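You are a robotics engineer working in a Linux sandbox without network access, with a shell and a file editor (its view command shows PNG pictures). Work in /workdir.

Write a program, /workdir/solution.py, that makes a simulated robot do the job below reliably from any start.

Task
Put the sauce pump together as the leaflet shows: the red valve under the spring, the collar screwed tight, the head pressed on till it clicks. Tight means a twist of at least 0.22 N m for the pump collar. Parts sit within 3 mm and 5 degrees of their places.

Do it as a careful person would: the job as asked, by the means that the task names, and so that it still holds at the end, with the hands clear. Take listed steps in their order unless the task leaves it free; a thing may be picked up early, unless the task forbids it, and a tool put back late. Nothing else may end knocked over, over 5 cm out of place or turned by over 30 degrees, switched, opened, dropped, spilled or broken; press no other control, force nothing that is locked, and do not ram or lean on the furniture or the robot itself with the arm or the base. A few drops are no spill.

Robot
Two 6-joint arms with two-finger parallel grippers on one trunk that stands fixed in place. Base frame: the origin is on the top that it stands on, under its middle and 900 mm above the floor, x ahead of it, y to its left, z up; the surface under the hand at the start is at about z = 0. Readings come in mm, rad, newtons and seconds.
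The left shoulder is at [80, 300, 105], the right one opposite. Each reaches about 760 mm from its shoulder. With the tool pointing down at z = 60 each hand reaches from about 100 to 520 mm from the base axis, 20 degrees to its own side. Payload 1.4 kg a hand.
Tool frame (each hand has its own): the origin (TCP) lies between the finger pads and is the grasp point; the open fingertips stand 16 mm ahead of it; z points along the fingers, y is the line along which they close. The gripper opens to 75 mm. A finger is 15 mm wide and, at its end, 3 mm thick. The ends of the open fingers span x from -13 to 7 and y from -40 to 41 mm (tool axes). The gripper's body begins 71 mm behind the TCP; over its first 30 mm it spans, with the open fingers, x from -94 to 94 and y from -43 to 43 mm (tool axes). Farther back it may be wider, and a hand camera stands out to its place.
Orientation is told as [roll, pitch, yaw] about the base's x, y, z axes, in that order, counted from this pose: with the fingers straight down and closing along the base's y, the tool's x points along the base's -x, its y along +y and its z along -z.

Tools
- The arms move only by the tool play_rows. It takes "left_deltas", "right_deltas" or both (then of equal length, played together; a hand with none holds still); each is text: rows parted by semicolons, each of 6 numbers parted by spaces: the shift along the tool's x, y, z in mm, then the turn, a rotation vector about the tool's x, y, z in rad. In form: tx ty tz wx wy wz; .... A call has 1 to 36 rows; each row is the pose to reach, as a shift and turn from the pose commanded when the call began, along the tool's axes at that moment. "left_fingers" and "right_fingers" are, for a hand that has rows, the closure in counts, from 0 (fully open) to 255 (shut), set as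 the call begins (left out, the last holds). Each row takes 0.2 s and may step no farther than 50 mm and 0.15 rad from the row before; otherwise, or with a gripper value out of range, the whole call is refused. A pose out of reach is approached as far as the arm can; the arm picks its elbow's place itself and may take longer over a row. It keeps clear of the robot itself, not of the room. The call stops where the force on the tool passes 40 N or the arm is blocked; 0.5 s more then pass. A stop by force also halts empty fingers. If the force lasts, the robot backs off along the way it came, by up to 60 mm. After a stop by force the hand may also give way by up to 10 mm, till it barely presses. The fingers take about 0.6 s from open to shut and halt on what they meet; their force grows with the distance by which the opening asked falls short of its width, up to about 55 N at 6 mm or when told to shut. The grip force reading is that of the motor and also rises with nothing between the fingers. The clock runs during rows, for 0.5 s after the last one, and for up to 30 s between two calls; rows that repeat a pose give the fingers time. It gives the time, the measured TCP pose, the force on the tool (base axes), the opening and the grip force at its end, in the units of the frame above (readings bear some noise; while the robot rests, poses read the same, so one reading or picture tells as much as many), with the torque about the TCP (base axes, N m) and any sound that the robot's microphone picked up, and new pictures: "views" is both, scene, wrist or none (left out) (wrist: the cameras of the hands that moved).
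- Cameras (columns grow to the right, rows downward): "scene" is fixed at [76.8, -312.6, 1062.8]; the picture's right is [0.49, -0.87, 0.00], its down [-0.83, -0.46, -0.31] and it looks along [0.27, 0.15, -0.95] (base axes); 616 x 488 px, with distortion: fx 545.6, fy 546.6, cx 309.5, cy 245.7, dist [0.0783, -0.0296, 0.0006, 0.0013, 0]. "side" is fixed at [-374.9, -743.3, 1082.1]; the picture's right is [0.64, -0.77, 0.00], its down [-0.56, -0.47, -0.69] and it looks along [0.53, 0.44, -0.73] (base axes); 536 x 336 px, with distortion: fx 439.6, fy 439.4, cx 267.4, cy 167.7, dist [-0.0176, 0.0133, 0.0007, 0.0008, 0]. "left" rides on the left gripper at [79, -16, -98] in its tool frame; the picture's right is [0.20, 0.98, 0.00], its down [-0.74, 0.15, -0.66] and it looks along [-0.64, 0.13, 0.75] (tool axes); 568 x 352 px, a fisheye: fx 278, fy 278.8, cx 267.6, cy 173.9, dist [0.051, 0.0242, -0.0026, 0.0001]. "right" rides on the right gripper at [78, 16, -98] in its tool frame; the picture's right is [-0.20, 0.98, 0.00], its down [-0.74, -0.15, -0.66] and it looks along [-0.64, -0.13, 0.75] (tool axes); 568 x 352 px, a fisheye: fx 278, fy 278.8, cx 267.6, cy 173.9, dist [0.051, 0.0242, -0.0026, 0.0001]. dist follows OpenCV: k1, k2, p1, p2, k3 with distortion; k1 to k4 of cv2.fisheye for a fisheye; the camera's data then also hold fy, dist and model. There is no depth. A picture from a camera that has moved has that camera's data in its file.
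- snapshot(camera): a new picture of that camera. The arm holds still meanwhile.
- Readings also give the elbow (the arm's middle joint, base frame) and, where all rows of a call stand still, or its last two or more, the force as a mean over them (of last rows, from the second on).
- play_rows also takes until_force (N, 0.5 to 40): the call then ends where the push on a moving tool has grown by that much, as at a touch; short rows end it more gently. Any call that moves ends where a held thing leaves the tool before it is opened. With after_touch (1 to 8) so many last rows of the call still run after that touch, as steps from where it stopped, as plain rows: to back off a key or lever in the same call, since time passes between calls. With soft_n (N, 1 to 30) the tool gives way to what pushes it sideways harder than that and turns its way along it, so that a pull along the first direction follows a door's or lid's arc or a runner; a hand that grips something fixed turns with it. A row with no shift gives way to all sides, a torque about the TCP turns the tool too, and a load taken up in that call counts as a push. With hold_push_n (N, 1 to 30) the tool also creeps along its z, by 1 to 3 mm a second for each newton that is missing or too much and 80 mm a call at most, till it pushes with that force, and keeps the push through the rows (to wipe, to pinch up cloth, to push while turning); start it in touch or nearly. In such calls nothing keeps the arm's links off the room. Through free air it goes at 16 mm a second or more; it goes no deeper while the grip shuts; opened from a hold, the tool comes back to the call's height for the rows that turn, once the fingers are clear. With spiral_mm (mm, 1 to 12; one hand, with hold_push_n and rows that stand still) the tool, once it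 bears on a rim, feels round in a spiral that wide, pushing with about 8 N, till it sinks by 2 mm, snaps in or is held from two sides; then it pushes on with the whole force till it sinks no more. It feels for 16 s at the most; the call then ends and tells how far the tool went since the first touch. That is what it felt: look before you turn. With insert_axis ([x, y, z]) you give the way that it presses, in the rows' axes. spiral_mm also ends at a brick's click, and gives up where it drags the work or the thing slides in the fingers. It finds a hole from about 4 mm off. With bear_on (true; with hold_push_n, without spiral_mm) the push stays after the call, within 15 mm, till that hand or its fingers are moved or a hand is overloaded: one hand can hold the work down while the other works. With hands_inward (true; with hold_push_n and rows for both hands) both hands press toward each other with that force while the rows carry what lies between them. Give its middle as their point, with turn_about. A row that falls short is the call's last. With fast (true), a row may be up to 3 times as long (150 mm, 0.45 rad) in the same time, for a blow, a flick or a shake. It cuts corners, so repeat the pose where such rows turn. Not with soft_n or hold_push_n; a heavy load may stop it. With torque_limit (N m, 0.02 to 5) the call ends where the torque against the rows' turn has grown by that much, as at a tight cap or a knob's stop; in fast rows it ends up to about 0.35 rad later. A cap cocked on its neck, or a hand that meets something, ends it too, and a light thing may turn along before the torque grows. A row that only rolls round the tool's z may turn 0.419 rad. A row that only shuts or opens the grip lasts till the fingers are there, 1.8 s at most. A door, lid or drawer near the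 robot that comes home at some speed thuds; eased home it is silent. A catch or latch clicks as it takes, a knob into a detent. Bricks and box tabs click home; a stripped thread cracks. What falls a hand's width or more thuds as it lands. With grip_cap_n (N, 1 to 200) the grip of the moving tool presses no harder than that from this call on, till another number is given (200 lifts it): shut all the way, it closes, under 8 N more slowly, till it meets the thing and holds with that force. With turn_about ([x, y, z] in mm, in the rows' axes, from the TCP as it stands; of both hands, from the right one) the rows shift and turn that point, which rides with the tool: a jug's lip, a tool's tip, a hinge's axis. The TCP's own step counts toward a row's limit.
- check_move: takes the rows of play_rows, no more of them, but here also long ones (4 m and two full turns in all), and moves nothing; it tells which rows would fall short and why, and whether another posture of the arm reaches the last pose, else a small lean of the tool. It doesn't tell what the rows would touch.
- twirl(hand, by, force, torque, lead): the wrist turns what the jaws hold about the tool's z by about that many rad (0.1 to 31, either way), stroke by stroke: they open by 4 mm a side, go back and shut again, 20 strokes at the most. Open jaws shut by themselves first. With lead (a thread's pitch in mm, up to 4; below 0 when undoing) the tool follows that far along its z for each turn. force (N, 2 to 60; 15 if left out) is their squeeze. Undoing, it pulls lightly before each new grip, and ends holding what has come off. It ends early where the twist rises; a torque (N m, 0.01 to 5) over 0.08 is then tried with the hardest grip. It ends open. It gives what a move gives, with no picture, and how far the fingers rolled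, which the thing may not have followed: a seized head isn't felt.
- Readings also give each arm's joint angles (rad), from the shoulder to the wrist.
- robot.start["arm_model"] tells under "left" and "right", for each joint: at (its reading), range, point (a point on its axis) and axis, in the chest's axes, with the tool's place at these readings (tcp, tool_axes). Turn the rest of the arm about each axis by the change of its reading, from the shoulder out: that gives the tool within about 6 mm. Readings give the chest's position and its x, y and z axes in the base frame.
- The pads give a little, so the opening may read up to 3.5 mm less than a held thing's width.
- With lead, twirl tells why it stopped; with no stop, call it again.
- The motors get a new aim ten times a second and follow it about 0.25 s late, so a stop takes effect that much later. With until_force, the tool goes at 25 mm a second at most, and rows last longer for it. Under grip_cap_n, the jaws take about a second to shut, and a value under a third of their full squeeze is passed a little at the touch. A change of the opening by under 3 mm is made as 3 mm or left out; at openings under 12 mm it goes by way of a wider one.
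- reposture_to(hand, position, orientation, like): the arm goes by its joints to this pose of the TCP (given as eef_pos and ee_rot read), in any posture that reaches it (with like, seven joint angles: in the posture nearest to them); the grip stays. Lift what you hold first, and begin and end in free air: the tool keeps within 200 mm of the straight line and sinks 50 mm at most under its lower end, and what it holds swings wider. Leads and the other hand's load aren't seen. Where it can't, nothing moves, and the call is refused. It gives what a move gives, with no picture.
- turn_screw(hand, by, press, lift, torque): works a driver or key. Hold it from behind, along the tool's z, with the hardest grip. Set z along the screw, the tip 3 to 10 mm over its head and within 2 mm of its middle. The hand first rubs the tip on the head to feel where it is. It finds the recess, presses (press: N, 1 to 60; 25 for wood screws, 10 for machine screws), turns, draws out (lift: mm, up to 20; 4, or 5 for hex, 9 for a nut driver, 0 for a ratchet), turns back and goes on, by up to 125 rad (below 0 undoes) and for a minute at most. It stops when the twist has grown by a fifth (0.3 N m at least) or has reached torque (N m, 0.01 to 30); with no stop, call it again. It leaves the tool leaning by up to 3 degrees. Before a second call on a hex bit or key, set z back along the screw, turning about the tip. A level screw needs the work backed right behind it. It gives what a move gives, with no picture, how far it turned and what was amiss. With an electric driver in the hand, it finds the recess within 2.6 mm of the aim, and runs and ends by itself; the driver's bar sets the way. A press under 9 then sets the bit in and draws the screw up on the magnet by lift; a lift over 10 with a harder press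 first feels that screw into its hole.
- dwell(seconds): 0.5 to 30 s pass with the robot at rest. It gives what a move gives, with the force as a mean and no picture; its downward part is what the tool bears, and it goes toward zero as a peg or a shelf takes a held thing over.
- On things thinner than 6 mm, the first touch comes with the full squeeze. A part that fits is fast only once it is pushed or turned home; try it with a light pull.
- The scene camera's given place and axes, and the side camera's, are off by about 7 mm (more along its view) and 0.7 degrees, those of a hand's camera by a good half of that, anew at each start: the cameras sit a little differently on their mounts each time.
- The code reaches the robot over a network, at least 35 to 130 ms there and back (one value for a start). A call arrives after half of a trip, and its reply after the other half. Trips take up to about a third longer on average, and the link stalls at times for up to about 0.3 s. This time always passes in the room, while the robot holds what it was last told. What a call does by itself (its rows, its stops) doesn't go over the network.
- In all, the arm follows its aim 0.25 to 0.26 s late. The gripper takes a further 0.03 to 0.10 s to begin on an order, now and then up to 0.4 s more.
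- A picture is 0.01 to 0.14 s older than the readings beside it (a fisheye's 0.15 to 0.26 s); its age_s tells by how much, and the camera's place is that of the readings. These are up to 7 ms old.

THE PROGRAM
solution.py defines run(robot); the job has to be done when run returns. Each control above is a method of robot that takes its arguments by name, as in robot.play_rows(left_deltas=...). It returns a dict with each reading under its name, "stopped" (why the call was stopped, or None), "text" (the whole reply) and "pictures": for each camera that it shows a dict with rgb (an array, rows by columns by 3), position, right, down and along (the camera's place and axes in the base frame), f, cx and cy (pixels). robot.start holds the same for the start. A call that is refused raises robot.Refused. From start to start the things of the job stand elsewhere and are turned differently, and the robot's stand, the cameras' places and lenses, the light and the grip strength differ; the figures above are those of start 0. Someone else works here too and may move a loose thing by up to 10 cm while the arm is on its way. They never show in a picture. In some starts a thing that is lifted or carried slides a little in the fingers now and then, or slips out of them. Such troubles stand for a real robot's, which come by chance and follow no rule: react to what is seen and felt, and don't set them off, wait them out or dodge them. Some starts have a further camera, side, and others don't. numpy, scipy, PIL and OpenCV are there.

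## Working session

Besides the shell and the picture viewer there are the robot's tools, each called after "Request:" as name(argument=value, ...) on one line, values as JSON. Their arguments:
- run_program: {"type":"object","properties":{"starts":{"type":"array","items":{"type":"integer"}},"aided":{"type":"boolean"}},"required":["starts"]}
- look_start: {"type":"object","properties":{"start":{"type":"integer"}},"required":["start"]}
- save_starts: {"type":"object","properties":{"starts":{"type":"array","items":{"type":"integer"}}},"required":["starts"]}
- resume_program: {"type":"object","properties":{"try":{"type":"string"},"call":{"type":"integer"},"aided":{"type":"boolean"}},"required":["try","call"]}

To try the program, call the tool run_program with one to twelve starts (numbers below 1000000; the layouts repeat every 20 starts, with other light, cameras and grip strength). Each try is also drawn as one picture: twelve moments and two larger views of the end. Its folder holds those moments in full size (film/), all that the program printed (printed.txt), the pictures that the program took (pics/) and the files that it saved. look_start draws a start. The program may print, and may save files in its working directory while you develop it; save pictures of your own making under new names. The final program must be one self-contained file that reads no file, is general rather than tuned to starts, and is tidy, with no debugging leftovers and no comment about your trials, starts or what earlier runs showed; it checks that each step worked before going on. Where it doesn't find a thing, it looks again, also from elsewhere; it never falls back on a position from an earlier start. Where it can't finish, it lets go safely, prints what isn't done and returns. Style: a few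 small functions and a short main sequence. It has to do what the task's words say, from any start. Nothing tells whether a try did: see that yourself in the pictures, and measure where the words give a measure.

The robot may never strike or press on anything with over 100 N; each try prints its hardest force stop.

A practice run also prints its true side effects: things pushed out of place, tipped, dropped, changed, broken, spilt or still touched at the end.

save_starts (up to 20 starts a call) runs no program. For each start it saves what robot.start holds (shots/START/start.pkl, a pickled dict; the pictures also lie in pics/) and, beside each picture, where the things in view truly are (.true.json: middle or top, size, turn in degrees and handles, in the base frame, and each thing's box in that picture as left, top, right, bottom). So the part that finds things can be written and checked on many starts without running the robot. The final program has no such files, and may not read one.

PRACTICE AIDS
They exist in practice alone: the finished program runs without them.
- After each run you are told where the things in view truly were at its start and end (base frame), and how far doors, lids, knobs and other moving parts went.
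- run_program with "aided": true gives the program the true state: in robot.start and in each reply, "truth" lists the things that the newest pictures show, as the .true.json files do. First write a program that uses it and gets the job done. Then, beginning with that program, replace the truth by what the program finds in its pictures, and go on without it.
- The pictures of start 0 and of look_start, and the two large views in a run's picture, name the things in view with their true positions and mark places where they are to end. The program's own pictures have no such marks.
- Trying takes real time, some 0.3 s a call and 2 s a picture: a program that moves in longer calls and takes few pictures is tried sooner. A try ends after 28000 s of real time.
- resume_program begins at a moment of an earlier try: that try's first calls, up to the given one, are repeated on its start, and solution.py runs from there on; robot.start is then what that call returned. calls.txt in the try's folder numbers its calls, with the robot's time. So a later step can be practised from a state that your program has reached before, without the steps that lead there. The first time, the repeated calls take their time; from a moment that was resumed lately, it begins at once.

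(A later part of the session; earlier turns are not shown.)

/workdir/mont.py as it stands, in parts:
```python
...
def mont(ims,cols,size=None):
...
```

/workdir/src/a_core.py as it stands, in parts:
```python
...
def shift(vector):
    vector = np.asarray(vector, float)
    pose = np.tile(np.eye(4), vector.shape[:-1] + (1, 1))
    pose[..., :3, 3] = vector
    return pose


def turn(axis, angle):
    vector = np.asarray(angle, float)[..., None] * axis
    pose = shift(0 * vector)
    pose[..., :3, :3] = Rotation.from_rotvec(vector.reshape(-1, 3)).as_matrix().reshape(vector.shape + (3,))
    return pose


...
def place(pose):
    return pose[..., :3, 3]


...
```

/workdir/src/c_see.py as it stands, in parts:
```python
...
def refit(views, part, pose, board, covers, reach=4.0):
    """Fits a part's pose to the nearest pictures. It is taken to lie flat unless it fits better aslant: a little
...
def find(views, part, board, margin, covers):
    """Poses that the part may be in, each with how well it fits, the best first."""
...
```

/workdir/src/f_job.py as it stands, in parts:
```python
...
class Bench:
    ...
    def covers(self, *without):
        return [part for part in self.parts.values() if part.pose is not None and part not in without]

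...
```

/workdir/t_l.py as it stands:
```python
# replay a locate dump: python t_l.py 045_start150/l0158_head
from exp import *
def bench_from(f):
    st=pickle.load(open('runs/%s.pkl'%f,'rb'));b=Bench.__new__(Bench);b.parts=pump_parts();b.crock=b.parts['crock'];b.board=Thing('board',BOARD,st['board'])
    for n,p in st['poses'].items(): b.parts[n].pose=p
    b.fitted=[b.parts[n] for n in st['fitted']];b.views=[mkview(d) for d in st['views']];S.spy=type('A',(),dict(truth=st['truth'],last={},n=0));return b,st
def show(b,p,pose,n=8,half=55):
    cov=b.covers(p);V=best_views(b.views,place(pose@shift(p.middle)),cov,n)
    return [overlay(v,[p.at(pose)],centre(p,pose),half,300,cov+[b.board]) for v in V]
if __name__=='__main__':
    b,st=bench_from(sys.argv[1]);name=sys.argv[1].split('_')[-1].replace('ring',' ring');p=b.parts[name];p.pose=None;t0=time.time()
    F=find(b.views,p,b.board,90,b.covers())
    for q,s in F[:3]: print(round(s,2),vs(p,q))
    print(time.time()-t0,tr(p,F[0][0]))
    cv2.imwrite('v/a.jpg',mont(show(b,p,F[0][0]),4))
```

```bash
cd /workdir && cat > v.py <<'EOF'
from t_l import *
I=[]
for f in sorted(glob.glob('runs/055_start368/l0[23]*barrel.pkl'))[:2]:
    b,st=bench_from(f[5:-4]);p=b.parts['barrel'];p.pose=None;cov=b.covers()
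    F=find(b.views,p,b.board,90,cov)
    for q,s in F[:2]:
        a,c=(refit(b.views,p,x,b.board,cov,6) for x in(q,q@shift(p.length*Z)@turn(X,np.pi)))
        print(f,place(q).round(),round(s,2),'refit',place(a[0]).round(),round(a[1],2),'flipped',place(c[0]).round(),round(c[1],2),len(b.views))
    I+=show(b,p,F[0][0],4,65)
cv2.imwrite('v/a.jpg',mont(I,4))
EOF
python v.py
```

```text
runs/055_start368/l0224_barrel.pkl [325.  56.  29.] 0.45 refit [325.  56.  29.] 0.45 flipped [395. -14.  30.] 0.42 2
runs/055_start368/l0224_barrel.pkl [395. -14.  29.] 0.42 refit [395. -14.  29.] 0.42 flipped [325.  56.  29.] 0.45 2
runs/055_start368/l0307_barrel.pkl [390. -18.  28.] 0.48 refit [390. -18.  29.] 0.48 flipped [323.  52.  29.] 0.41 9
runs/055_start368/l0307_barrel.pkl [323.  52.  28.] 0.41 refit [323.  52.  28.] 0.41 flipped [390. -18.  29.] 0.48 9
```

View /workdir/v/a.jpg

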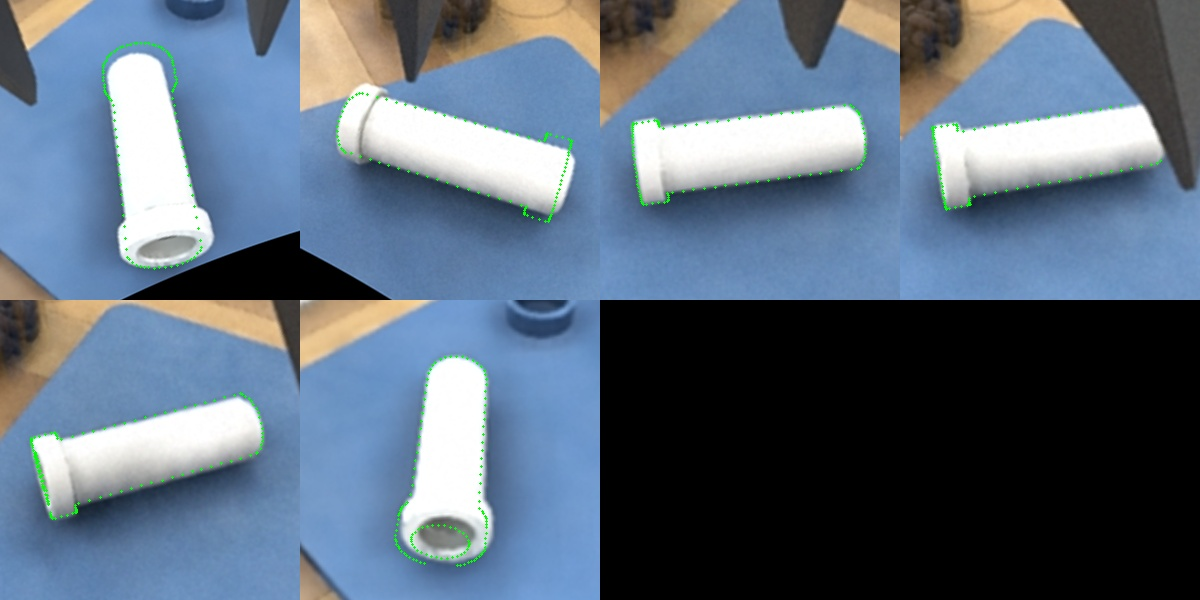

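```bash
cd /workdir && wc -l src/*.py && cat src/c_see.py
```

```text
   498 src/a_core.py
   266 src/b_shapes.py
   307 src/c_see.py
   107 src/d_calib.py
   234 src/e_plan.py
   254 src/f_job.py
   453 src/g_work.py
    25 src/h_main.py
  2144 total
# ---------------------------------------------------------------- seeing

ANY = (-9, -8, 8, 9)
COLOURS = {  # for warmth, pinkness and brightness: where the likeness begins, is full, is still full, and ends
    "blue": ((-9, -8, -0.35, 0), ANY, ANY),
    "cream": ((0, 0.15, 0.44, 0.56), (-0.36, -0.24, -0.06, 0.03), (-0.9, -0.4, 8, 9)),
    "pale": ((-0.35, -0.1, 0.42, 0.56), (-0.36, -0.24, 0.06, 0.15), (-0.9, -0.4, 8, 9)),
    "white": ((-0.25, -0.03, 0.15, 0.33), (-0.2, -0.09, 0.02, 0.12), (-0.5, -0.05, 8, 9)),
    "red": (ANY, (0.2, 0.55, 8, 9), ANY),
    "yellow": (ANY, (-9, -8, -0.45, -0.22), ANY),
    "brown": ((0.03, 0.25, 8, 9), (-0.05, 0.06, 0.35, 0.55), (-9, -8, 0.1, 0.5)),
    "black": ((-0.42, -0.15, 0.17, 0.42), (-0.22, -0.09, 0.07, 0.17), (-9, -8, -0.25, 0.2)),
    "coil": ((-9, -8, 0.35, 0.7), (-0.3, -0.15, 0.08, 0.2), ANY),
    "hole": (ANY, ANY, (-9, -8, -2.5, 0.8)),
    "steel": (ANY, ANY, ANY)}
STEPS = {"coil": 0.6, "hole": 0.12}  # these are told by a fall of their likeness across the edge


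def blur(image, width):
    return cv2.GaussianBlur(image.astype(np.float32), (0, 0), width)


@lru_cache(maxsize=9)
def brightness(view):
    return (view.picture["rgb"].astype(np.float32) / 255) ** 1.5


@lru_cache(maxsize=32)
def likeness(view, colour):
    """For each pixel, from 0 to 1, how well it could be a surface of that colour; a coil is told by its glitter."""
    balanced = blur(view.picture["rgb"] * view.balance, 2.5 if colour == "coil" else 0.7)
    red, green, blue = np.moveaxis(np.log((balanced + 8) / 128), -1, 0)
    warmth = red - blue
    if colour == "black":  # it mirrors the blue board
        warmth = np.maximum(warmth, np.minimum(warmth + ramp(-green, 0.5, 1.5), 0))
    shares = [np.interp(measure, knots, (0, 1, 1, 0))
              for measure, knots in zip((warmth, red + blue - 2 * green, green), COLOURS[colour])]
    if colour == "coil":
        grey = blur(np.sqrt(view.picture["rgb"].mean(2) / 255), 0.5)
        closed, opened = (cv2.morphologyEx(grey, kind, np.ones((7, 7))) for kind in (cv2.MORPH_CLOSE, cv2.MORPH_OPEN))
        glitter = blur(closed - opened, 1)
        shares.append(ramp(glitter + cv2.morphologyEx(glitter, cv2.MORPH_OPEN, np.ones((6, 6))), 0.04, 0.26))
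    return np.prod(shares, axis=0).astype(np.float32)


def shown(view, points, covers):
    """Whether the points lie in the picture with none of the covers before them."""
    pixels, (rows, columns, _) = view.project(points), view.picture["rgb"].shape
    inside = (pixels > 3).all(-1) & (pixels < [columns - 4, rows - 4]).all(-1)
    for cover in covers + hands(view):
        inside[inside] = ~cover.hides(place(view.pose), points[inside])
    return inside


@dataclass
class Edges:
    """Points of a thing's outline in one picture: their places in the thing's frame, their pixels and outward normals,
    the length of outline that each stands for, and from 0 to 1 how much the picture looks like that edge at OFFSETS."""
    local: np.ndarray
    pixels: np.ndarray
    normals: np.ndarray
    lengths: np.ndarray
    signs: np.ndarray

    def moves(self, view, pose, camera=None):
        """By how many pixels each point moves outwards when the thing takes this pose."""
        return ((view.project(apply(pose, self.local), camera) - self.pixels) * self.normals).sum(-1)


def edge_signs(view, colour, pixels, normals, offsets):
    lines, beside = pixels[:, None] + offsets[:, None] * normals[:, None], normals[:, None, ::-1] * [1, -1]
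    inside, outside = (sample(likeness(view, colour), lines + k * normals[:, None]) for k in (-2, 2))
    gate = ramp(inside - outside, 0, STEPS[colour]) if colour in STEPS else inside * (1 - 0.6 * outside)
    image = likeness(view, colour) if colour == "coil" else brightness(view)
    profiles = sum(sample(image, lines + k * beside) for k in (-1, 0, 1)).reshape(*inside.shape, -1) / 3
    change = norm(np.gradient(profiles, 0.5, axis=1), axis=-1) / (norm(profiles, axis=-1) + 0.3)
    crest = cv2.dilate(np.nan_to_num(change), np.ones((1, 7)))
    return np.nan_to_num(gate * (change / (crest + 1e-6)) ** 2 * crest / (crest + 0.025))


def find_edges(view, thing, covers, offsets):
    found = [(np.zeros((0, 3)), np.zeros((0, 2)), np.zeros((0, 2)), np.zeros(0), np.zeros((0, len(offsets))))]
    for colour, local, outwards, along in thing.outline(place(view.pose)):
        points, outwards, along = apply(thing.pose, local), outwards @ thing.pose[:3, :3].T, along @ thing.pose[:3, :3].T
        kept = shown(view, points, covers) & shown(view, points + 1.5 * unit(outwards), covers)
        if kept.any():
            pixels, normals = pixels_across(view, points[kept], outwards[kept], unit(along[kept]))
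            lengths = norm(view.project((points + along)[kept]) - pixels, axis=1)
            found.append((local[kept], pixels, normals, lengths, edge_signs(view, colour, pixels, normals, offsets)))
    return Edges(*map(np.concatenate, zip(*found)))


def fit(views, thing, freedoms, covers, scales=(1, 0.3), slack=0.6):
    """The pose near the thing's own in which its outline best lies on edges in the pictures, and what share of it does.

    Each freedom is a row of shift and turn, in the thing's frame, by about which the pose may be off;
    the pictures may disagree by about slack mm."""
    random, best = np.random.default_rng(0), np.zeros(len(freedoms))
    for scale in scales:
        if not views:
            return thing.pose, 0.0
        poses = thing.pose @ from_row((best + 0.01 * np.eye(len(best) + 1, len(best), -1)) @ freedoms)
        nearest = min(norm(place(view.pose) - place(poses[0])) / view.picture["f"] for view in views)
        spread = max(norm(to_row(from_row(freedoms))[:, :3], axis=1).max(), 40 * abs(freedoms[:, 3:]).max())
        count = int(np.clip(5 * scale * spread / nearest, 10, 160))
        edges = [find_edges(view, thing.at(poses[0]), covers, np.arange(-count, count + 1) / 2) for view in views]
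        slopes = 200 * np.hstack([edge.moves(view, poses[1:]) for edge, view in zip(edges, views)]).astype(np.float32)
        lengths, signs = np.hstack([edge.lengths for edge in edges]), np.vstack([edge.signs for edge in edges])
        if lengths.sum() < 20:
            return poses[0], 0.0
        steps, middles = np.zeros((1, len(best))), np.arange(len(signs)) * signs.shape[1] + count + 0.5
        for noise in scale * 0.55 ** np.arange(7):
            width = max(0.25 * noise * np.median(norm(slopes, axis=0)), slack / nearest)
            soft = cv2.GaussianBlur(cv2.dilate(signs, np.ones((1, 2 * int(width) + 1))), (0, 1), width + 0.3)
            tries = steps[random.integers(len(steps), size=500)] + noise * random.normal(size=(500, len(best)))
            tries = np.vstack([steps, tries])
            totals = soft.take((middles + np.clip(tries.astype(np.float32) @ slopes, -count, count)).astype(int)) @ lengths
            order = np.argsort(1.5 * ((best + tries) ** 2).sum(1) - totals)[:15]
            steps = tries[order]
        best = best + steps[0]
    return thing.pose @ from_row(best @ freedoms), totals[order[0]] / (lengths.sum() + 30)


def freedoms(shifts, turns, pivot=0 * Z, axes=np.eye(3)):
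    """Shifts along three axes and turns about them in degrees, with the turns about the pivot; all in a thing's frame."""
    turned = np.array(turns)[:, None] * DEG * axes
    rows = np.block([[np.array(shifts)[:, None] * axes, 0 * axes], [np.cross(pivot, turned), turned]])
    return rows[rows.any(1)]


def glimpse(view, thing, point, covers, reach=3.0, sway=0.0):
    """The pose of a thing as this one picture shows it, and how well it fits; it may sway about a point of its own."""
    ray = unit(place(thing.pose @ shift(point)) - place(view.pose))
    across = unit(np.cross(Z, ray))
    axes = np.array([across, np.cross(ray, across), ray]) @ thing.pose[:3, :3]
    square, sways = thing.name in ("crock", "lid"), np.where(Z + (thing.name == "head"), sway, 0)
    loose = np.vstack([freedoms((reach, reach, 1 + square), sways, point, axes), freedoms(0 * Z, 1.5 * square * Z, point)])
    return fit([view], thing, loose, covers, (1, 0.4, 0.15), 0.2)


def outline_errors(view, thing, covers, spread):
    """Finds a thing's outline within about spread mm; returns its errors, in spreads, as a function of its and the camera's pose."""
    reach = max(1.5, spread * view.picture["f"] / norm(place(thing.pose) - place(view.pose)))
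    offsets = np.arange(-2 * reach - 2, 2 * reach + 2.1, 0.5)
    edges = find_edges(view, thing, covers, offsets)
    found, strength = strongest_step(edges.signs, offsets, reach)
    return lambda pose, camera: ramp(strength, 0.1, 0.5) / reach * (edges.moves(view, pose, camera) - found)


def fit_pair(views, things, looses, points, covers, wide=1.0, riding=False):
    """The poses of a part and of what it goes on that two pictures agree on, each with how well it fits.

    The looses are their freedoms, and the points lie where they matter. If riding, the part follows the other thing."""
    def state(x):
        own, other, camera = (from_row(some @ loose) for some, loose in zip(np.split(x, cuts), looses))
        poses = [things[0].pose @ own, things[1].pose @ other]
        poses[0] = poses[1] @ inv(things[1].pose) @ poses[0] if riding else poses[0]
        return poses, [views[0].pose, second @ camera]

    def residuals(x):
        poses, cameras = state(x)
        return 0.4 * np.concatenate([errors(poses[j], cameras[k]) for (k, j), errors in outlines.items()])

    looses = [*looses, freedoms((2.5, 2.5, 2.5), (0.3, 0.3, 0.3), 170 * Z)]
    cuts, second, outlines = np.cumsum([len(loose) for loose in looses[:2]]), views[1].pose, {}
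    x, scores = np.zeros(sum(map(len, looses))), np.zeros((2, 2))
    for reach, (k, j) in itertools.product((wide, 0.4), ((0, 1), (1, 1), (0, 0), (1, 0))):
        poses, cameras = state(x)
        views[1].move_to(cameras[1])
        around, sway = covers + [things[1 - j].at(poses[1 - j])], abs(looses[j][:, 3:]).max() / DEG
        seen, scores[k, j] = glimpse(views[k], things[j].at(poses[j]), points[j], around, reach * (1.5 + 1.5 * j), reach * sway)
        outlines[k, j] = outline_errors(views[k], things[j].at(seen), around, 0.7)
        x = robust_step(residuals, x)
    views[1].move_to(second)
    return [*zip(state(x)[0], scores.mean(0))]


def find_board(scene):
    points = np.transpose(grid(np.arange(50, 650, 5), np.arange(-650, 650, 5), [BOARD_TOP]))
    blue = np.nan_to_num(sample(likeness(scene, "blue"), scene.project(points))).reshape(120, -1)
    middle = points[cv2.blur(blue, (124, 52), borderType=cv2.BORDER_CONSTANT).argmax()]
    board = Thing("board", BOARD, shift(middle * [1, 1, 0]))
    pose, score = fit([scene], board, freedoms((25, 25, 15), (0, 0, 3)), [])
    if score < 0.15:
        raise Trouble("the board is not in sight")
    return board.at(shift(-pose[2, 3] * Z) @ pose)


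def past_rim(board, points):
    """How far beyond the board's rim the points are, seen from above."""
    return board.solids[0].distance(apply(inv(board.pose), points) * [1, 1, 0] + 6 * Z, 30)


def resting(part, pose, board):
    """The pose, raised or lowered until the part just lies on the board or beside it."""
    points, up = apply(pose, np.vstack([solid.skin for solid in part.solids])), board.pose[:3, 2]
    return shift((BOARD_TOP * (past_rim(board, points) < 0) - (points - place(board.pose)) @ up).max() * up) @ pose


def odds(part, points, board):
    """How likely a part is at these points: less so among the things behind the board, and far from where it last was."""
    among = Thing("behind", BEHIND, board.pose @ shift(-8 * X)).distance(points) < 4
    if part.last is None:
        return np.where(among, 0.5, np.where(past_rim(board, points) < 100, 1, 0.7))
    return np.where(norm((points - part.last)[:, :2], axis=1) < 130, np.where(among, 0.85, 1), np.where(among, 0.4, 0.7))


def likely_places(views, part, board, margin, covers):
    """Where over the board, or within a margin of it, the pictures agree on the part's colour; the best first."""
    body, step, votes = part.solids[0], 4, []
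    size = np.ptp(body.corners, axis=0)
    xs, ys = (np.arange(-half, half, step) for half in board.solids[0].corners.max(0)[:2] + margin)
    flat = apply(board.pose, np.transpose(grid(xs, ys, [0])))
    for height in np.linspace(size.min() / 2, BOARD_TOP + body.centre[2], 3):
        points = flat + height * Z
        seen = np.array([shown(view, points, covers) / norm(points - place(view.pose), axis=1) for view in views])
        likes = np.nan_to_num([sample(likeness(view, body.colour), view.project(points)) for view in views])
        share = ((seen * likes).sum(0) / (seen.sum(0) + 0.002)).reshape(-1, len(ys))
        votes.append(blur(share ** 2, size[0] / 5 / step) - 0.7 * blur(share ** 2, size[0] / step))
    votes = np.max(votes, axis=0)
    peaks = ((votes == cv2.dilate(votes, np.ones((int(size[0] / step) | 1,) * 2))) & (votes > 0.02)).ravel()
    points = flat[peaks] + (BOARD_TOP + 7) * Z
    peaks[peaks] = np.all([odds(part, points, board) > 0.6, *(cover.distance(points) > 4 for cover in covers)], axis=0)
    order = np.argsort(-votes.ravel()[peaks])
    return flat[peaks][order], votes.ravel()[peaks][order]


def best_views(views, point, covers, count):
    seeing = [view for view in views if shown(view, point[None], covers)[0]]
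    return sorted(seeing, key=lambda view: norm(place(view.pose) - point) / view.picture["f"])[:count]


def ways_to_lie(part, point, board):
    """Poses in which a part may rest about here: upright, tipped over the board's rim, or on its side."""
    around = np.arange(12) * 30 * DEG
    spins = turn(Z, around[:3] if part.name in ("crock", "lid") else around if part.name == "head" else around[:1])
    turns, size = [spins], np.ptp(part.solids[0].corners, axis=0)
    rim, ahead, left = past_rim(board, point + np.array([0 * X, X, Y]))
    if size[0] < 60 and size[2] < 30 and -5.9 < rim < size[0] / 2:
        turns.append(turn(unit(np.array([rim - left, ahead - rim, 0])), 24 * DEG) @ spins)
    if part.turns == 24:
        turns.append(turn(Z, around[:6] if part.reversible else around) @ turn(Y, (72 if size[2] > 60 else 90) * DEG))
    return [resting(part, shift(point) @ turned @ shift(-part.solids[0].centre), board) for turned in np.vstack(turns)]


def refit(views, part, pose, board, covers, reach=4.0):
    """Fits a part's pose to the nearest pictures. It is taken to lie flat unless it fits better aslant: a little
    better where it can hang over the board's rim, or else much better."""
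    views, covers = best_views(views, place(pose @ shift(part.middle)), covers, 8), covers + [board]
    pose, score = fit(views, part.at(pose), freedoms([reach] * 3, (8, 8, 8 * (part.turns < 24)), part.middle), covers)
    level = turn(unit(np.cross(Z, pose[:3, 2])) @ pose[:3, :3], -wrap(tilt(pose), 90 * DEG))
    flat = resting(part, pose @ shift(part.middle) @ level @ shift(-part.middle), board)
    spin = 5 * (part.turns < 24 or abs(flat[2, 2]) < 0.5)
    flat, flat_score = fit(views, part.at(flat), freedoms((reach / 2, reach / 2, 1), spin * Z, part.middle, flat[:3, :3]), covers)
    middle, *corners = past_rim(board, apply(pose, np.vstack([part.middle, *(solid.corners for solid in part.solids)])))
    score *= 0.9 if min(corners) < 3 and (middle > -5.9 or max(corners) > -3 and part.name != "crock") else 0.75
    return (flat, flat_score) if flat_score > score else (pose, score)


def find(views, part, board, margin, covers):
    """Poses that the part may be in, each with how well it fits, the best first."""
    size = np.ptp(part.solids[0].corners, axis=0)
    places, votes = likely_places(views, part, board, margin, covers)
    loose, found = freedoms(np.clip(size / 4, 4, 25), (10, 10, 15 * (part.turns < 24)), part.middle), []
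    for point, vote in zip(places[:8], votes):
        if vote < 0.25 * votes[0] or any(score > 0.47 for _, score in found):
            break
        near = best_views(views, point + (BOARD_TOP + part.middle[2]) * Z, covers, 5)
        rough = [fit(near, part.at(pose), loose, covers + [board], (1, 0.4)) for pose in ways_to_lie(part, point, board)]
        fine = [refit(views, part, pose, board, covers, size.max() / 20 + 2) for pose, _ in best_first(rough)[:2]]
        pose, score = best_first(fine)[0]
        found.append((pose, score * odds(part, place(pose @ shift([part.middle])), board)[0]))
    return best_first(found)


def find_near(views, part, poses, covers):
    """The best fit of a part near any of these poses."""
    loose = freedoms((2, 2, 4), (4, 4, 10 * (part.turns < 24)), part.middle)
    return best_first([fit(best_views(views, place(pose @ shift(part.length * Z)), covers, 6), part.at(pose), loose, covers)
                       for pose in poses])[0]


def right_way_round(views, part, board, covers):
    """The part's pose, or the one end for end if that fits better."""
    flipped = part.pose @ shift(part.length * Z) @ turn(X, np.pi)
    (_, score), (other, rival) = (refit(views, part, pose, board, covers, 6) for pose in (part.pose, flipped))
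    return other if rival > 1.05 * score else part.pose


def best_first(fits):
    return sorted(fits, key=lambda result: -result[1])


def label_shares(views, crock, covers):
    """For each of the crock's four sides, how much of a dark label's border the pictures show there; NaN if they cannot."""
    around = unit(np.transpose(grid([0], np.linspace(-1, 1, 12), np.linspace(-1, 1, 12))))
    border, shares = around / abs(around).max(1, keepdims=True), []
    for side in crock.pose @ turn(Z, np.arange(4) * 90 * DEG):
        inner, outer = (apply(side, [57, 0, 53] + border * size) for size in ([0, 30, 18], [0, 44, 32]))
        steps, weights = np.zeros((2, len(views), len(border)))
        for k, view in enumerate(views):
            squareness = ramp(unit(place(view.pose) - place(side @ shift([55, 0, 53]))) @ side[:3, 0], 0.2, 0.6)
            inside, outside = (sample(blur(view.picture["rgb"][..., 1], 0.7), view.project(points)) for points in (inner, outer))
            steps[k] = np.nan_to_num(ramp(outside / (inside + 1), 1.15, 1.5))
            weights[k] = squareness ** 2 * (shown(view, inner, covers) & shown(view, outer, covers))
        shares.append(np.average(steps, weights=weights) if weights.sum() > 20 else np.nan)
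    return np.array(shares)
```

```bash
cd /workdir && cat src/f_job.py
```

```text
# ---------------------------------------------------------------- the work top

BERTHS = (1.3, 1.6, 2, 2.5, 3)  # ever wider berths to give the other arm, until the robot is content
NEAR = 190  # how near a hand's camera is brought to what it looks at


def parked(arm):
    return solve_joints(arm.side, tool_pose([60, 560 * arm.side, 240], 90 * DEG * arm.side, 25 * DEG))


class Bench:
    """What is known of the work top and of the pump so far, and ways to learn more."""

    def __init__(self, robot):
        self.rig, self.parts = Rig(robot), pump_parts()
        self.arms, self.crock = list(self.rig.arms.values()), self.parts["crock"]
        self.board, self.floor, self.views, self.fixtures, self.fitted = None, None, [], [], []
        self.errand = None  # the arm that was last sent to work, and the joints that it was sent to

    def covers(self, *without):
        return [part for part in self.parts.values() if part.pose is not None and part not in without]

    def things(self, *without, pump=0.5):
        """All that the arms keep clear of, the pump by this berth; while a part is missing, it may stand anywhere."""
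        missing, unknown = [part for part in self.parts.values() if part.pose is None], []
        if missing:
            height = max(part.length for part in missing) + 18
            unknown.append(Thing("unknown", [box((-230, 200), (-400, 400), (0, height))], self.board.pose, 0.6))
        if missing and self.fitted:
            height = max(part.mouth + part.length for part in missing)
            unknown.append(Thing("unknown", [slab(120, 120, 20, 100, height)], self.crock.pose, 0.6))
        known = [replace(part, berth=pump) if part in self.fitted else part for part in self.covers(*without)]
        return self.fixtures + unknown + known

    def obstacles(self, arm, berth, then=()):
        """These and the other arm, where it is and where it goes then."""
        other = self.rig.other(arm)
        pieces = [piece for joints in (other.joints(), *then) for piece in limbs(other, joints, other.opening())]
        return self.things(arm.load, pump=1.0) + [replace(piece, berth=berth) for piece in pieces]

    def travel(self, arm, joints, parking=False):
        if np.isnan(joints).any():
            raise NoWay(f"a place is out of the {arm.name} arm's reach")
        self.errand = self.errand if parking else (arm, joints)
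        for berth in BERTHS:
            way = route(arm, joints, self.obstacles(arm, berth))
            if self.rig.allows(arm, way) or parking and berth == BERTHS[-1]:
                break
        else:
            raise NoWay(f"the {arm.name} arm would come too near the robot")
        arm.swing(*way, opening=None if arm.load else 75)

    def park(self, *arms):
        for arm in arms:
            if abs(arm.joints() - parked(arm)).max() > 0.1:
                self.travel(arm, parked(arm), parking=True)

    def look(self, camera):
        self.views.append(self.rig.look(camera))
        return self.views[-1]

    def take_post(self, arm, target, down, near, side=None, then=()):
        """Sets the arm's camera on the target, as nearly as may be that many degrees above it, that near, and on that
        side; it leaves the other arm room to go through the joints in then."""
        joints, aside = lookouts(arm, target, near)
        eyes = place(arm.model.tool(joints) @ arm.model.mount)
        lines = unit(eyes - target)
        costs = abs(np.arcsin(lines[:, 2]) / DEG - down) / 15 + norm(eyes - target, axis=1) / 70 + abs(joints[:, 5]) / 4 + aside
        if side is not None:
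            costs += 4 * norm(unit(lines[:, :2]) - unit(side[:2]), axis=1)
        for cover in self.obstacles(arm, 1):
            costs += 5 * cover.hides(target, eyes) * (cover.distance(target[None]) > 6)
        joints = joints[np.argsort(costs)]
        for berth in BERTHS:
            obstacles = self.obstacles(arm, berth, then)
            while len(joints) and not (clear := clearance(limbs(arm, joints[:60], 75), obstacles, 26.0) > 25).any():
                joints = joints[60:]
            if len(joints):
                post, joints = joints[clear.argmax()], joints[clear.argmax() + 1:]
                with suppress(NoWay):
                    way = route(arm, post, self.obstacles(arm, berth))
                    if self.rig.allows(arm, way, then):
                        arm.swing(*way, opening=75)
                        return True
        return False

    def look_round(self, target, down, near=NEAR):
        """Takes two near pictures of a place, from the left and from the right."""
        views = []
        for side in (1, -1):
            arm = self.arms[int(target[1] + 170 * side < 0)]
            self.park(self.rig.other(arm))
            if self.take_post(arm, target, down, near, side * Y - 0.8 * X):
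                views.append(self.look(arm.name))
        return views

    def calibrate(self):
        for arm in self.arms:
            heading = -arm.side * arm.joints()[0]
            raised = tool_pose(place(shift([60, 300 * arm.side, 240]) @ turn(Z, heading) @ shift(280 * X)), heading, 25 * DEG)
            arm.swing(solve_joints(arm.side, raised), parked(arm), opening=75)
        self.board = find_board(self.look("scene"))
        for arm in self.arms:
            looks = np.array(LOOKS) * [1, arm.side, 1, arm.side * DEG, DEG, arm.side * DEG]
            stops = solve_joints(arm.side, tool_pose(looks[:, :3], *looks[:, 3:].T))
            for joints in stops:
                arm.swing(joints)
                self.look(arm.name)
            arm.swing(stops[0], parked(arm))
        calibrate(self.rig, self.views, self.board)
        balance_colours(self.rig, self.views, self.board)
        self.fixtures = fixtures(self.board)

    def scan(self, down=55):
        """Takes pictures of the whole board from above."""
        self.park(*self.arms)
        self.look("scene")
        spots = place(self.board.pose @ shift(np.outer([270, 90, -90, -270], Y)))
        for arm in self.arms:
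            for spot in spots[::arm.side]:
                if arm.side * spot[1] > -200 and self.take_post(arm, spot, down, 290):
                    self.look(arm.name)
            self.park(arm)

    def locate(self, part, hints=(), dropped=False):
        """Finds a part in the pictures so far; while they leave doubt, looks nearer, farther afield and from elsewhere."""
        part.pose = None
        for attempt, sure in enumerate((0.38, 0.29, 0.25, 0.23, 0.22)):
            found = find(self.views, part, self.board, 90 if attempt < 3 else 220, self.covers())
            if dropped:
                deck = self.crock.pose @ shift(((105 if self.fitted else 100) - BOARD_TOP) * Z)
                found += find(self.views, part, Thing("deck", [slab(114, 114, 10, 0, BOARD_TOP)], deck), 0, self.covers())
            if len(hints):
                pose, score = find_near(self.views, part, hints, self.covers() + [self.board])
                found.append((pose, score * (1.3 if pose[2, 3] > 30 or part.name == "plunger" else 1)))
            found = best_first(found)
            rivals = [score - 0.25 for pose, score in found if norm(place(pose - found[0][0])) > 30]
            if found and found[0][1] > sure + 0.5 * max(rivals + [0]):
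                part.pose = found[0][0]
                if not (part.reversible or part.name in ("crock", "lid") or self.on_pump(part)):
                    part.pose = right_way_round(self.views, part, self.board, self.covers(part))
                return
            if attempt == 2 or not found:
                self.scan(35 + 8 * attempt)
            for pose, _ in found[:1 + (attempt > 0)]:
                self.look_round(place(pose @ shift(part.middle)), 55 - 6 * attempt)
        raise Trouble(f"the {part.name} is nowhere to be seen")

    def find_label(self):
        """Turns the crock's frame so that its x points to the label; only at last does it go by the sides that have none."""
        looks = np.zeros(4)
        for unseen in [0.1] * 5 + [0.33] * 4:
            shares = np.nan_to_num(label_shares(self.views, self.crock, self.covers(self.crock)), nan=unseen)
            if shares.max() > max(np.sort(shares)[-2] + 0.2, 0.3):
                self.move_pump(self.crock.pose @ turn(Z, shares.argmax() * 90 * DEG) @ inv(self.crock.pose))
                self.rig.up, self.floor = self.crock.pose[:3, 2], self.crock.pose[2, 3]
                return
            side = (shares - 0.15 * looks).argmax()
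            face = self.crock.pose @ turn(Z, side * 90 * DEG) @ shift([65, 0, 45])
            arm = self.arms[int(face[1, 3] + 400 * face[1, 0] < 0) - int(looks[side] % 2)]
            looks[side] += 1
            self.park(self.rig.other(arm))
            if self.take_post(arm, place(face), 35, 220, face[:3, 0]):
                self.look(arm.name)
        raise Trouble("the crock's label is not to be seen")

    def survey(self, crock):
        """Finds the crock and all parts."""
        self.scan()
        plunger, socketed = self.parts["plunger"], self.board.pose @ shift(PLUNGER_SOCKET)
        if find_near(self.views, plunger, [socketed], [self.board])[1] > 0.13:
            plunger.pose = socketed
        for name in (crock.name, "lid", "barrel", "collar", "head", "first ring", "second ring", "valve", "spring", "plunger"):
            if self.parts[name].pose is None:
                self.locate(self.parts[name], [socketed] * (name == "plunger"))
        self.find_label()
        return True

    def find_again(self, part):
        """Looks how a part has come to lie that was just set down."""
        part.last = place(part.pose)
        self.views.clear()
        self.look_round(place(part.pose @ shift(part.middle)), 55)
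        self.locate(part, [part.pose])

    def survey_again(self, handled):
        """Takes new pictures, and looks for the part that was handled last and for all that is no longer where it was."""
        hints = []
        for part in self.covers():
            part.last = place(part.pose)
        if handled.pose is not None and handled not in self.fitted:
            if not (handled.name in SUNK and self.on_pump(handled) and self.height(handled) < handled.seat + handled.spare):
                hints, handled.pose = [handled.pose], None
        self.views.clear()
        self.scan()
        if self.fitted:
            self.find_pump()
        for part in self.covers(*self.fitted, handled, *[self.crock] * bool(self.fitted)):
            pose, score = refit(self.views, part, part.pose, self.board, self.covers(part))
            part.pose = None if score < 0.15 else pose if score > 0.3 else part.pose
        if self.crock.pose is None:
            self.locate(self.crock)
            self.find_label()
        if hints and norm(place(hints[0] - self.crock.pose)[:2]) < 25:
            lowest = handled.mouth - handled.length / 2 if handled.name in SUNK else handled.seat - 7
            hints.extend(self.crock.pose @ shift(np.arange(handled.mouth, lowest, -8)[:, None] * Z))
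        for part in self.parts.values():
            if part.pose is None:
                self.locate(part, hints * (part is handled), dropped=part is handled)

    def find_pump(self):
        """Finds the crock with all that is on it, in case that it was moved."""
        pump = replace(self.crock, solids=joined(self.crock, *(part for part in self.fitted if part.name not in SUNK)))
        before, others = self.crock.pose, self.covers(self.crock, *self.fitted)
        pose, score = refit(self.views, pump, before, self.board, others)
        pose, score = best_first(find(self.views, pump, self.board, 90, others) + [(pose, 1.2 * score)])[0]
        if norm(place(pose - before)) > 20 and score > 0.15:
            self.move_pump(pose @ inv(before))
            self.find_label()
            self.seat(self.fitted)
        self.find_lid()

    def find_lid(self):
        """Brings the pump's pose up to date by its lid. Returns how that lies, and where the crock truly stands under it."""
        lid, others = self.parts["lid"], self.covers(self.crock, *self.fitted)
        top = Thing("lid", joined(*(part for part in self.fitted if part.name not in SUNK)), lid.pose)
        views = self.look_round(place(lid.pose), 30, 210)
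        if len(views) < 2:
            raise Trouble("the hands cannot look at the pump")
        top.pose, _ = fit(views, top, freedoms((5, 5, 3), (1, 1, 3)), others + [self.crock])
        crock = self.crock.at(shift((self.floor - self.crock.pose[2, 3]) * Z) @ self.crock.pose)
        crock.pose, _ = fit(views, crock, freedoms((6, 6, 0), (0, 0, 4)), others + [top])
        looses = [freedoms((1.5, 1.5, 1.5), (2, 2, 1.5)), freedoms((2, 2, 0), (0, 0, 1.5))]
        (pose, score), (stand, _) = fit_pair(views, [top, crock], looses, [10 * Z, 80 * Z], others)
        if score < 0.2:
            raise Trouble("the pump is not where it was")
        self.move_pump(shift(place(pose - lid.pose)) @ lid.pose @ turn(Z, yaw(inv(lid.pose) @ pose)) @ inv(lid.pose))
        return pose, stand

    def on_pump(self, part):
        local = inv(self.crock.pose) @ part.pose
        return norm(local[:2, 3]) < 7 and abs(local[2, 2]) > 0.95 and part.seat - 15 < self.height(part) < part.mouth - 1

    def height(self, part):
        """Of the part's lower end, counted from the crock's underside."""
        return min((inv(self.crock.pose) @ pose)[2, 3] for pose in same_poses(part, part.pose))

    def seat(self, parts):
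        for part in parts:
            part.pose = self.crock.pose @ shift(part.seat * Z)

    def move_pump(self, move):
        for part in {self.crock, *self.fitted}:
            part.pose = move @ part.pose
```

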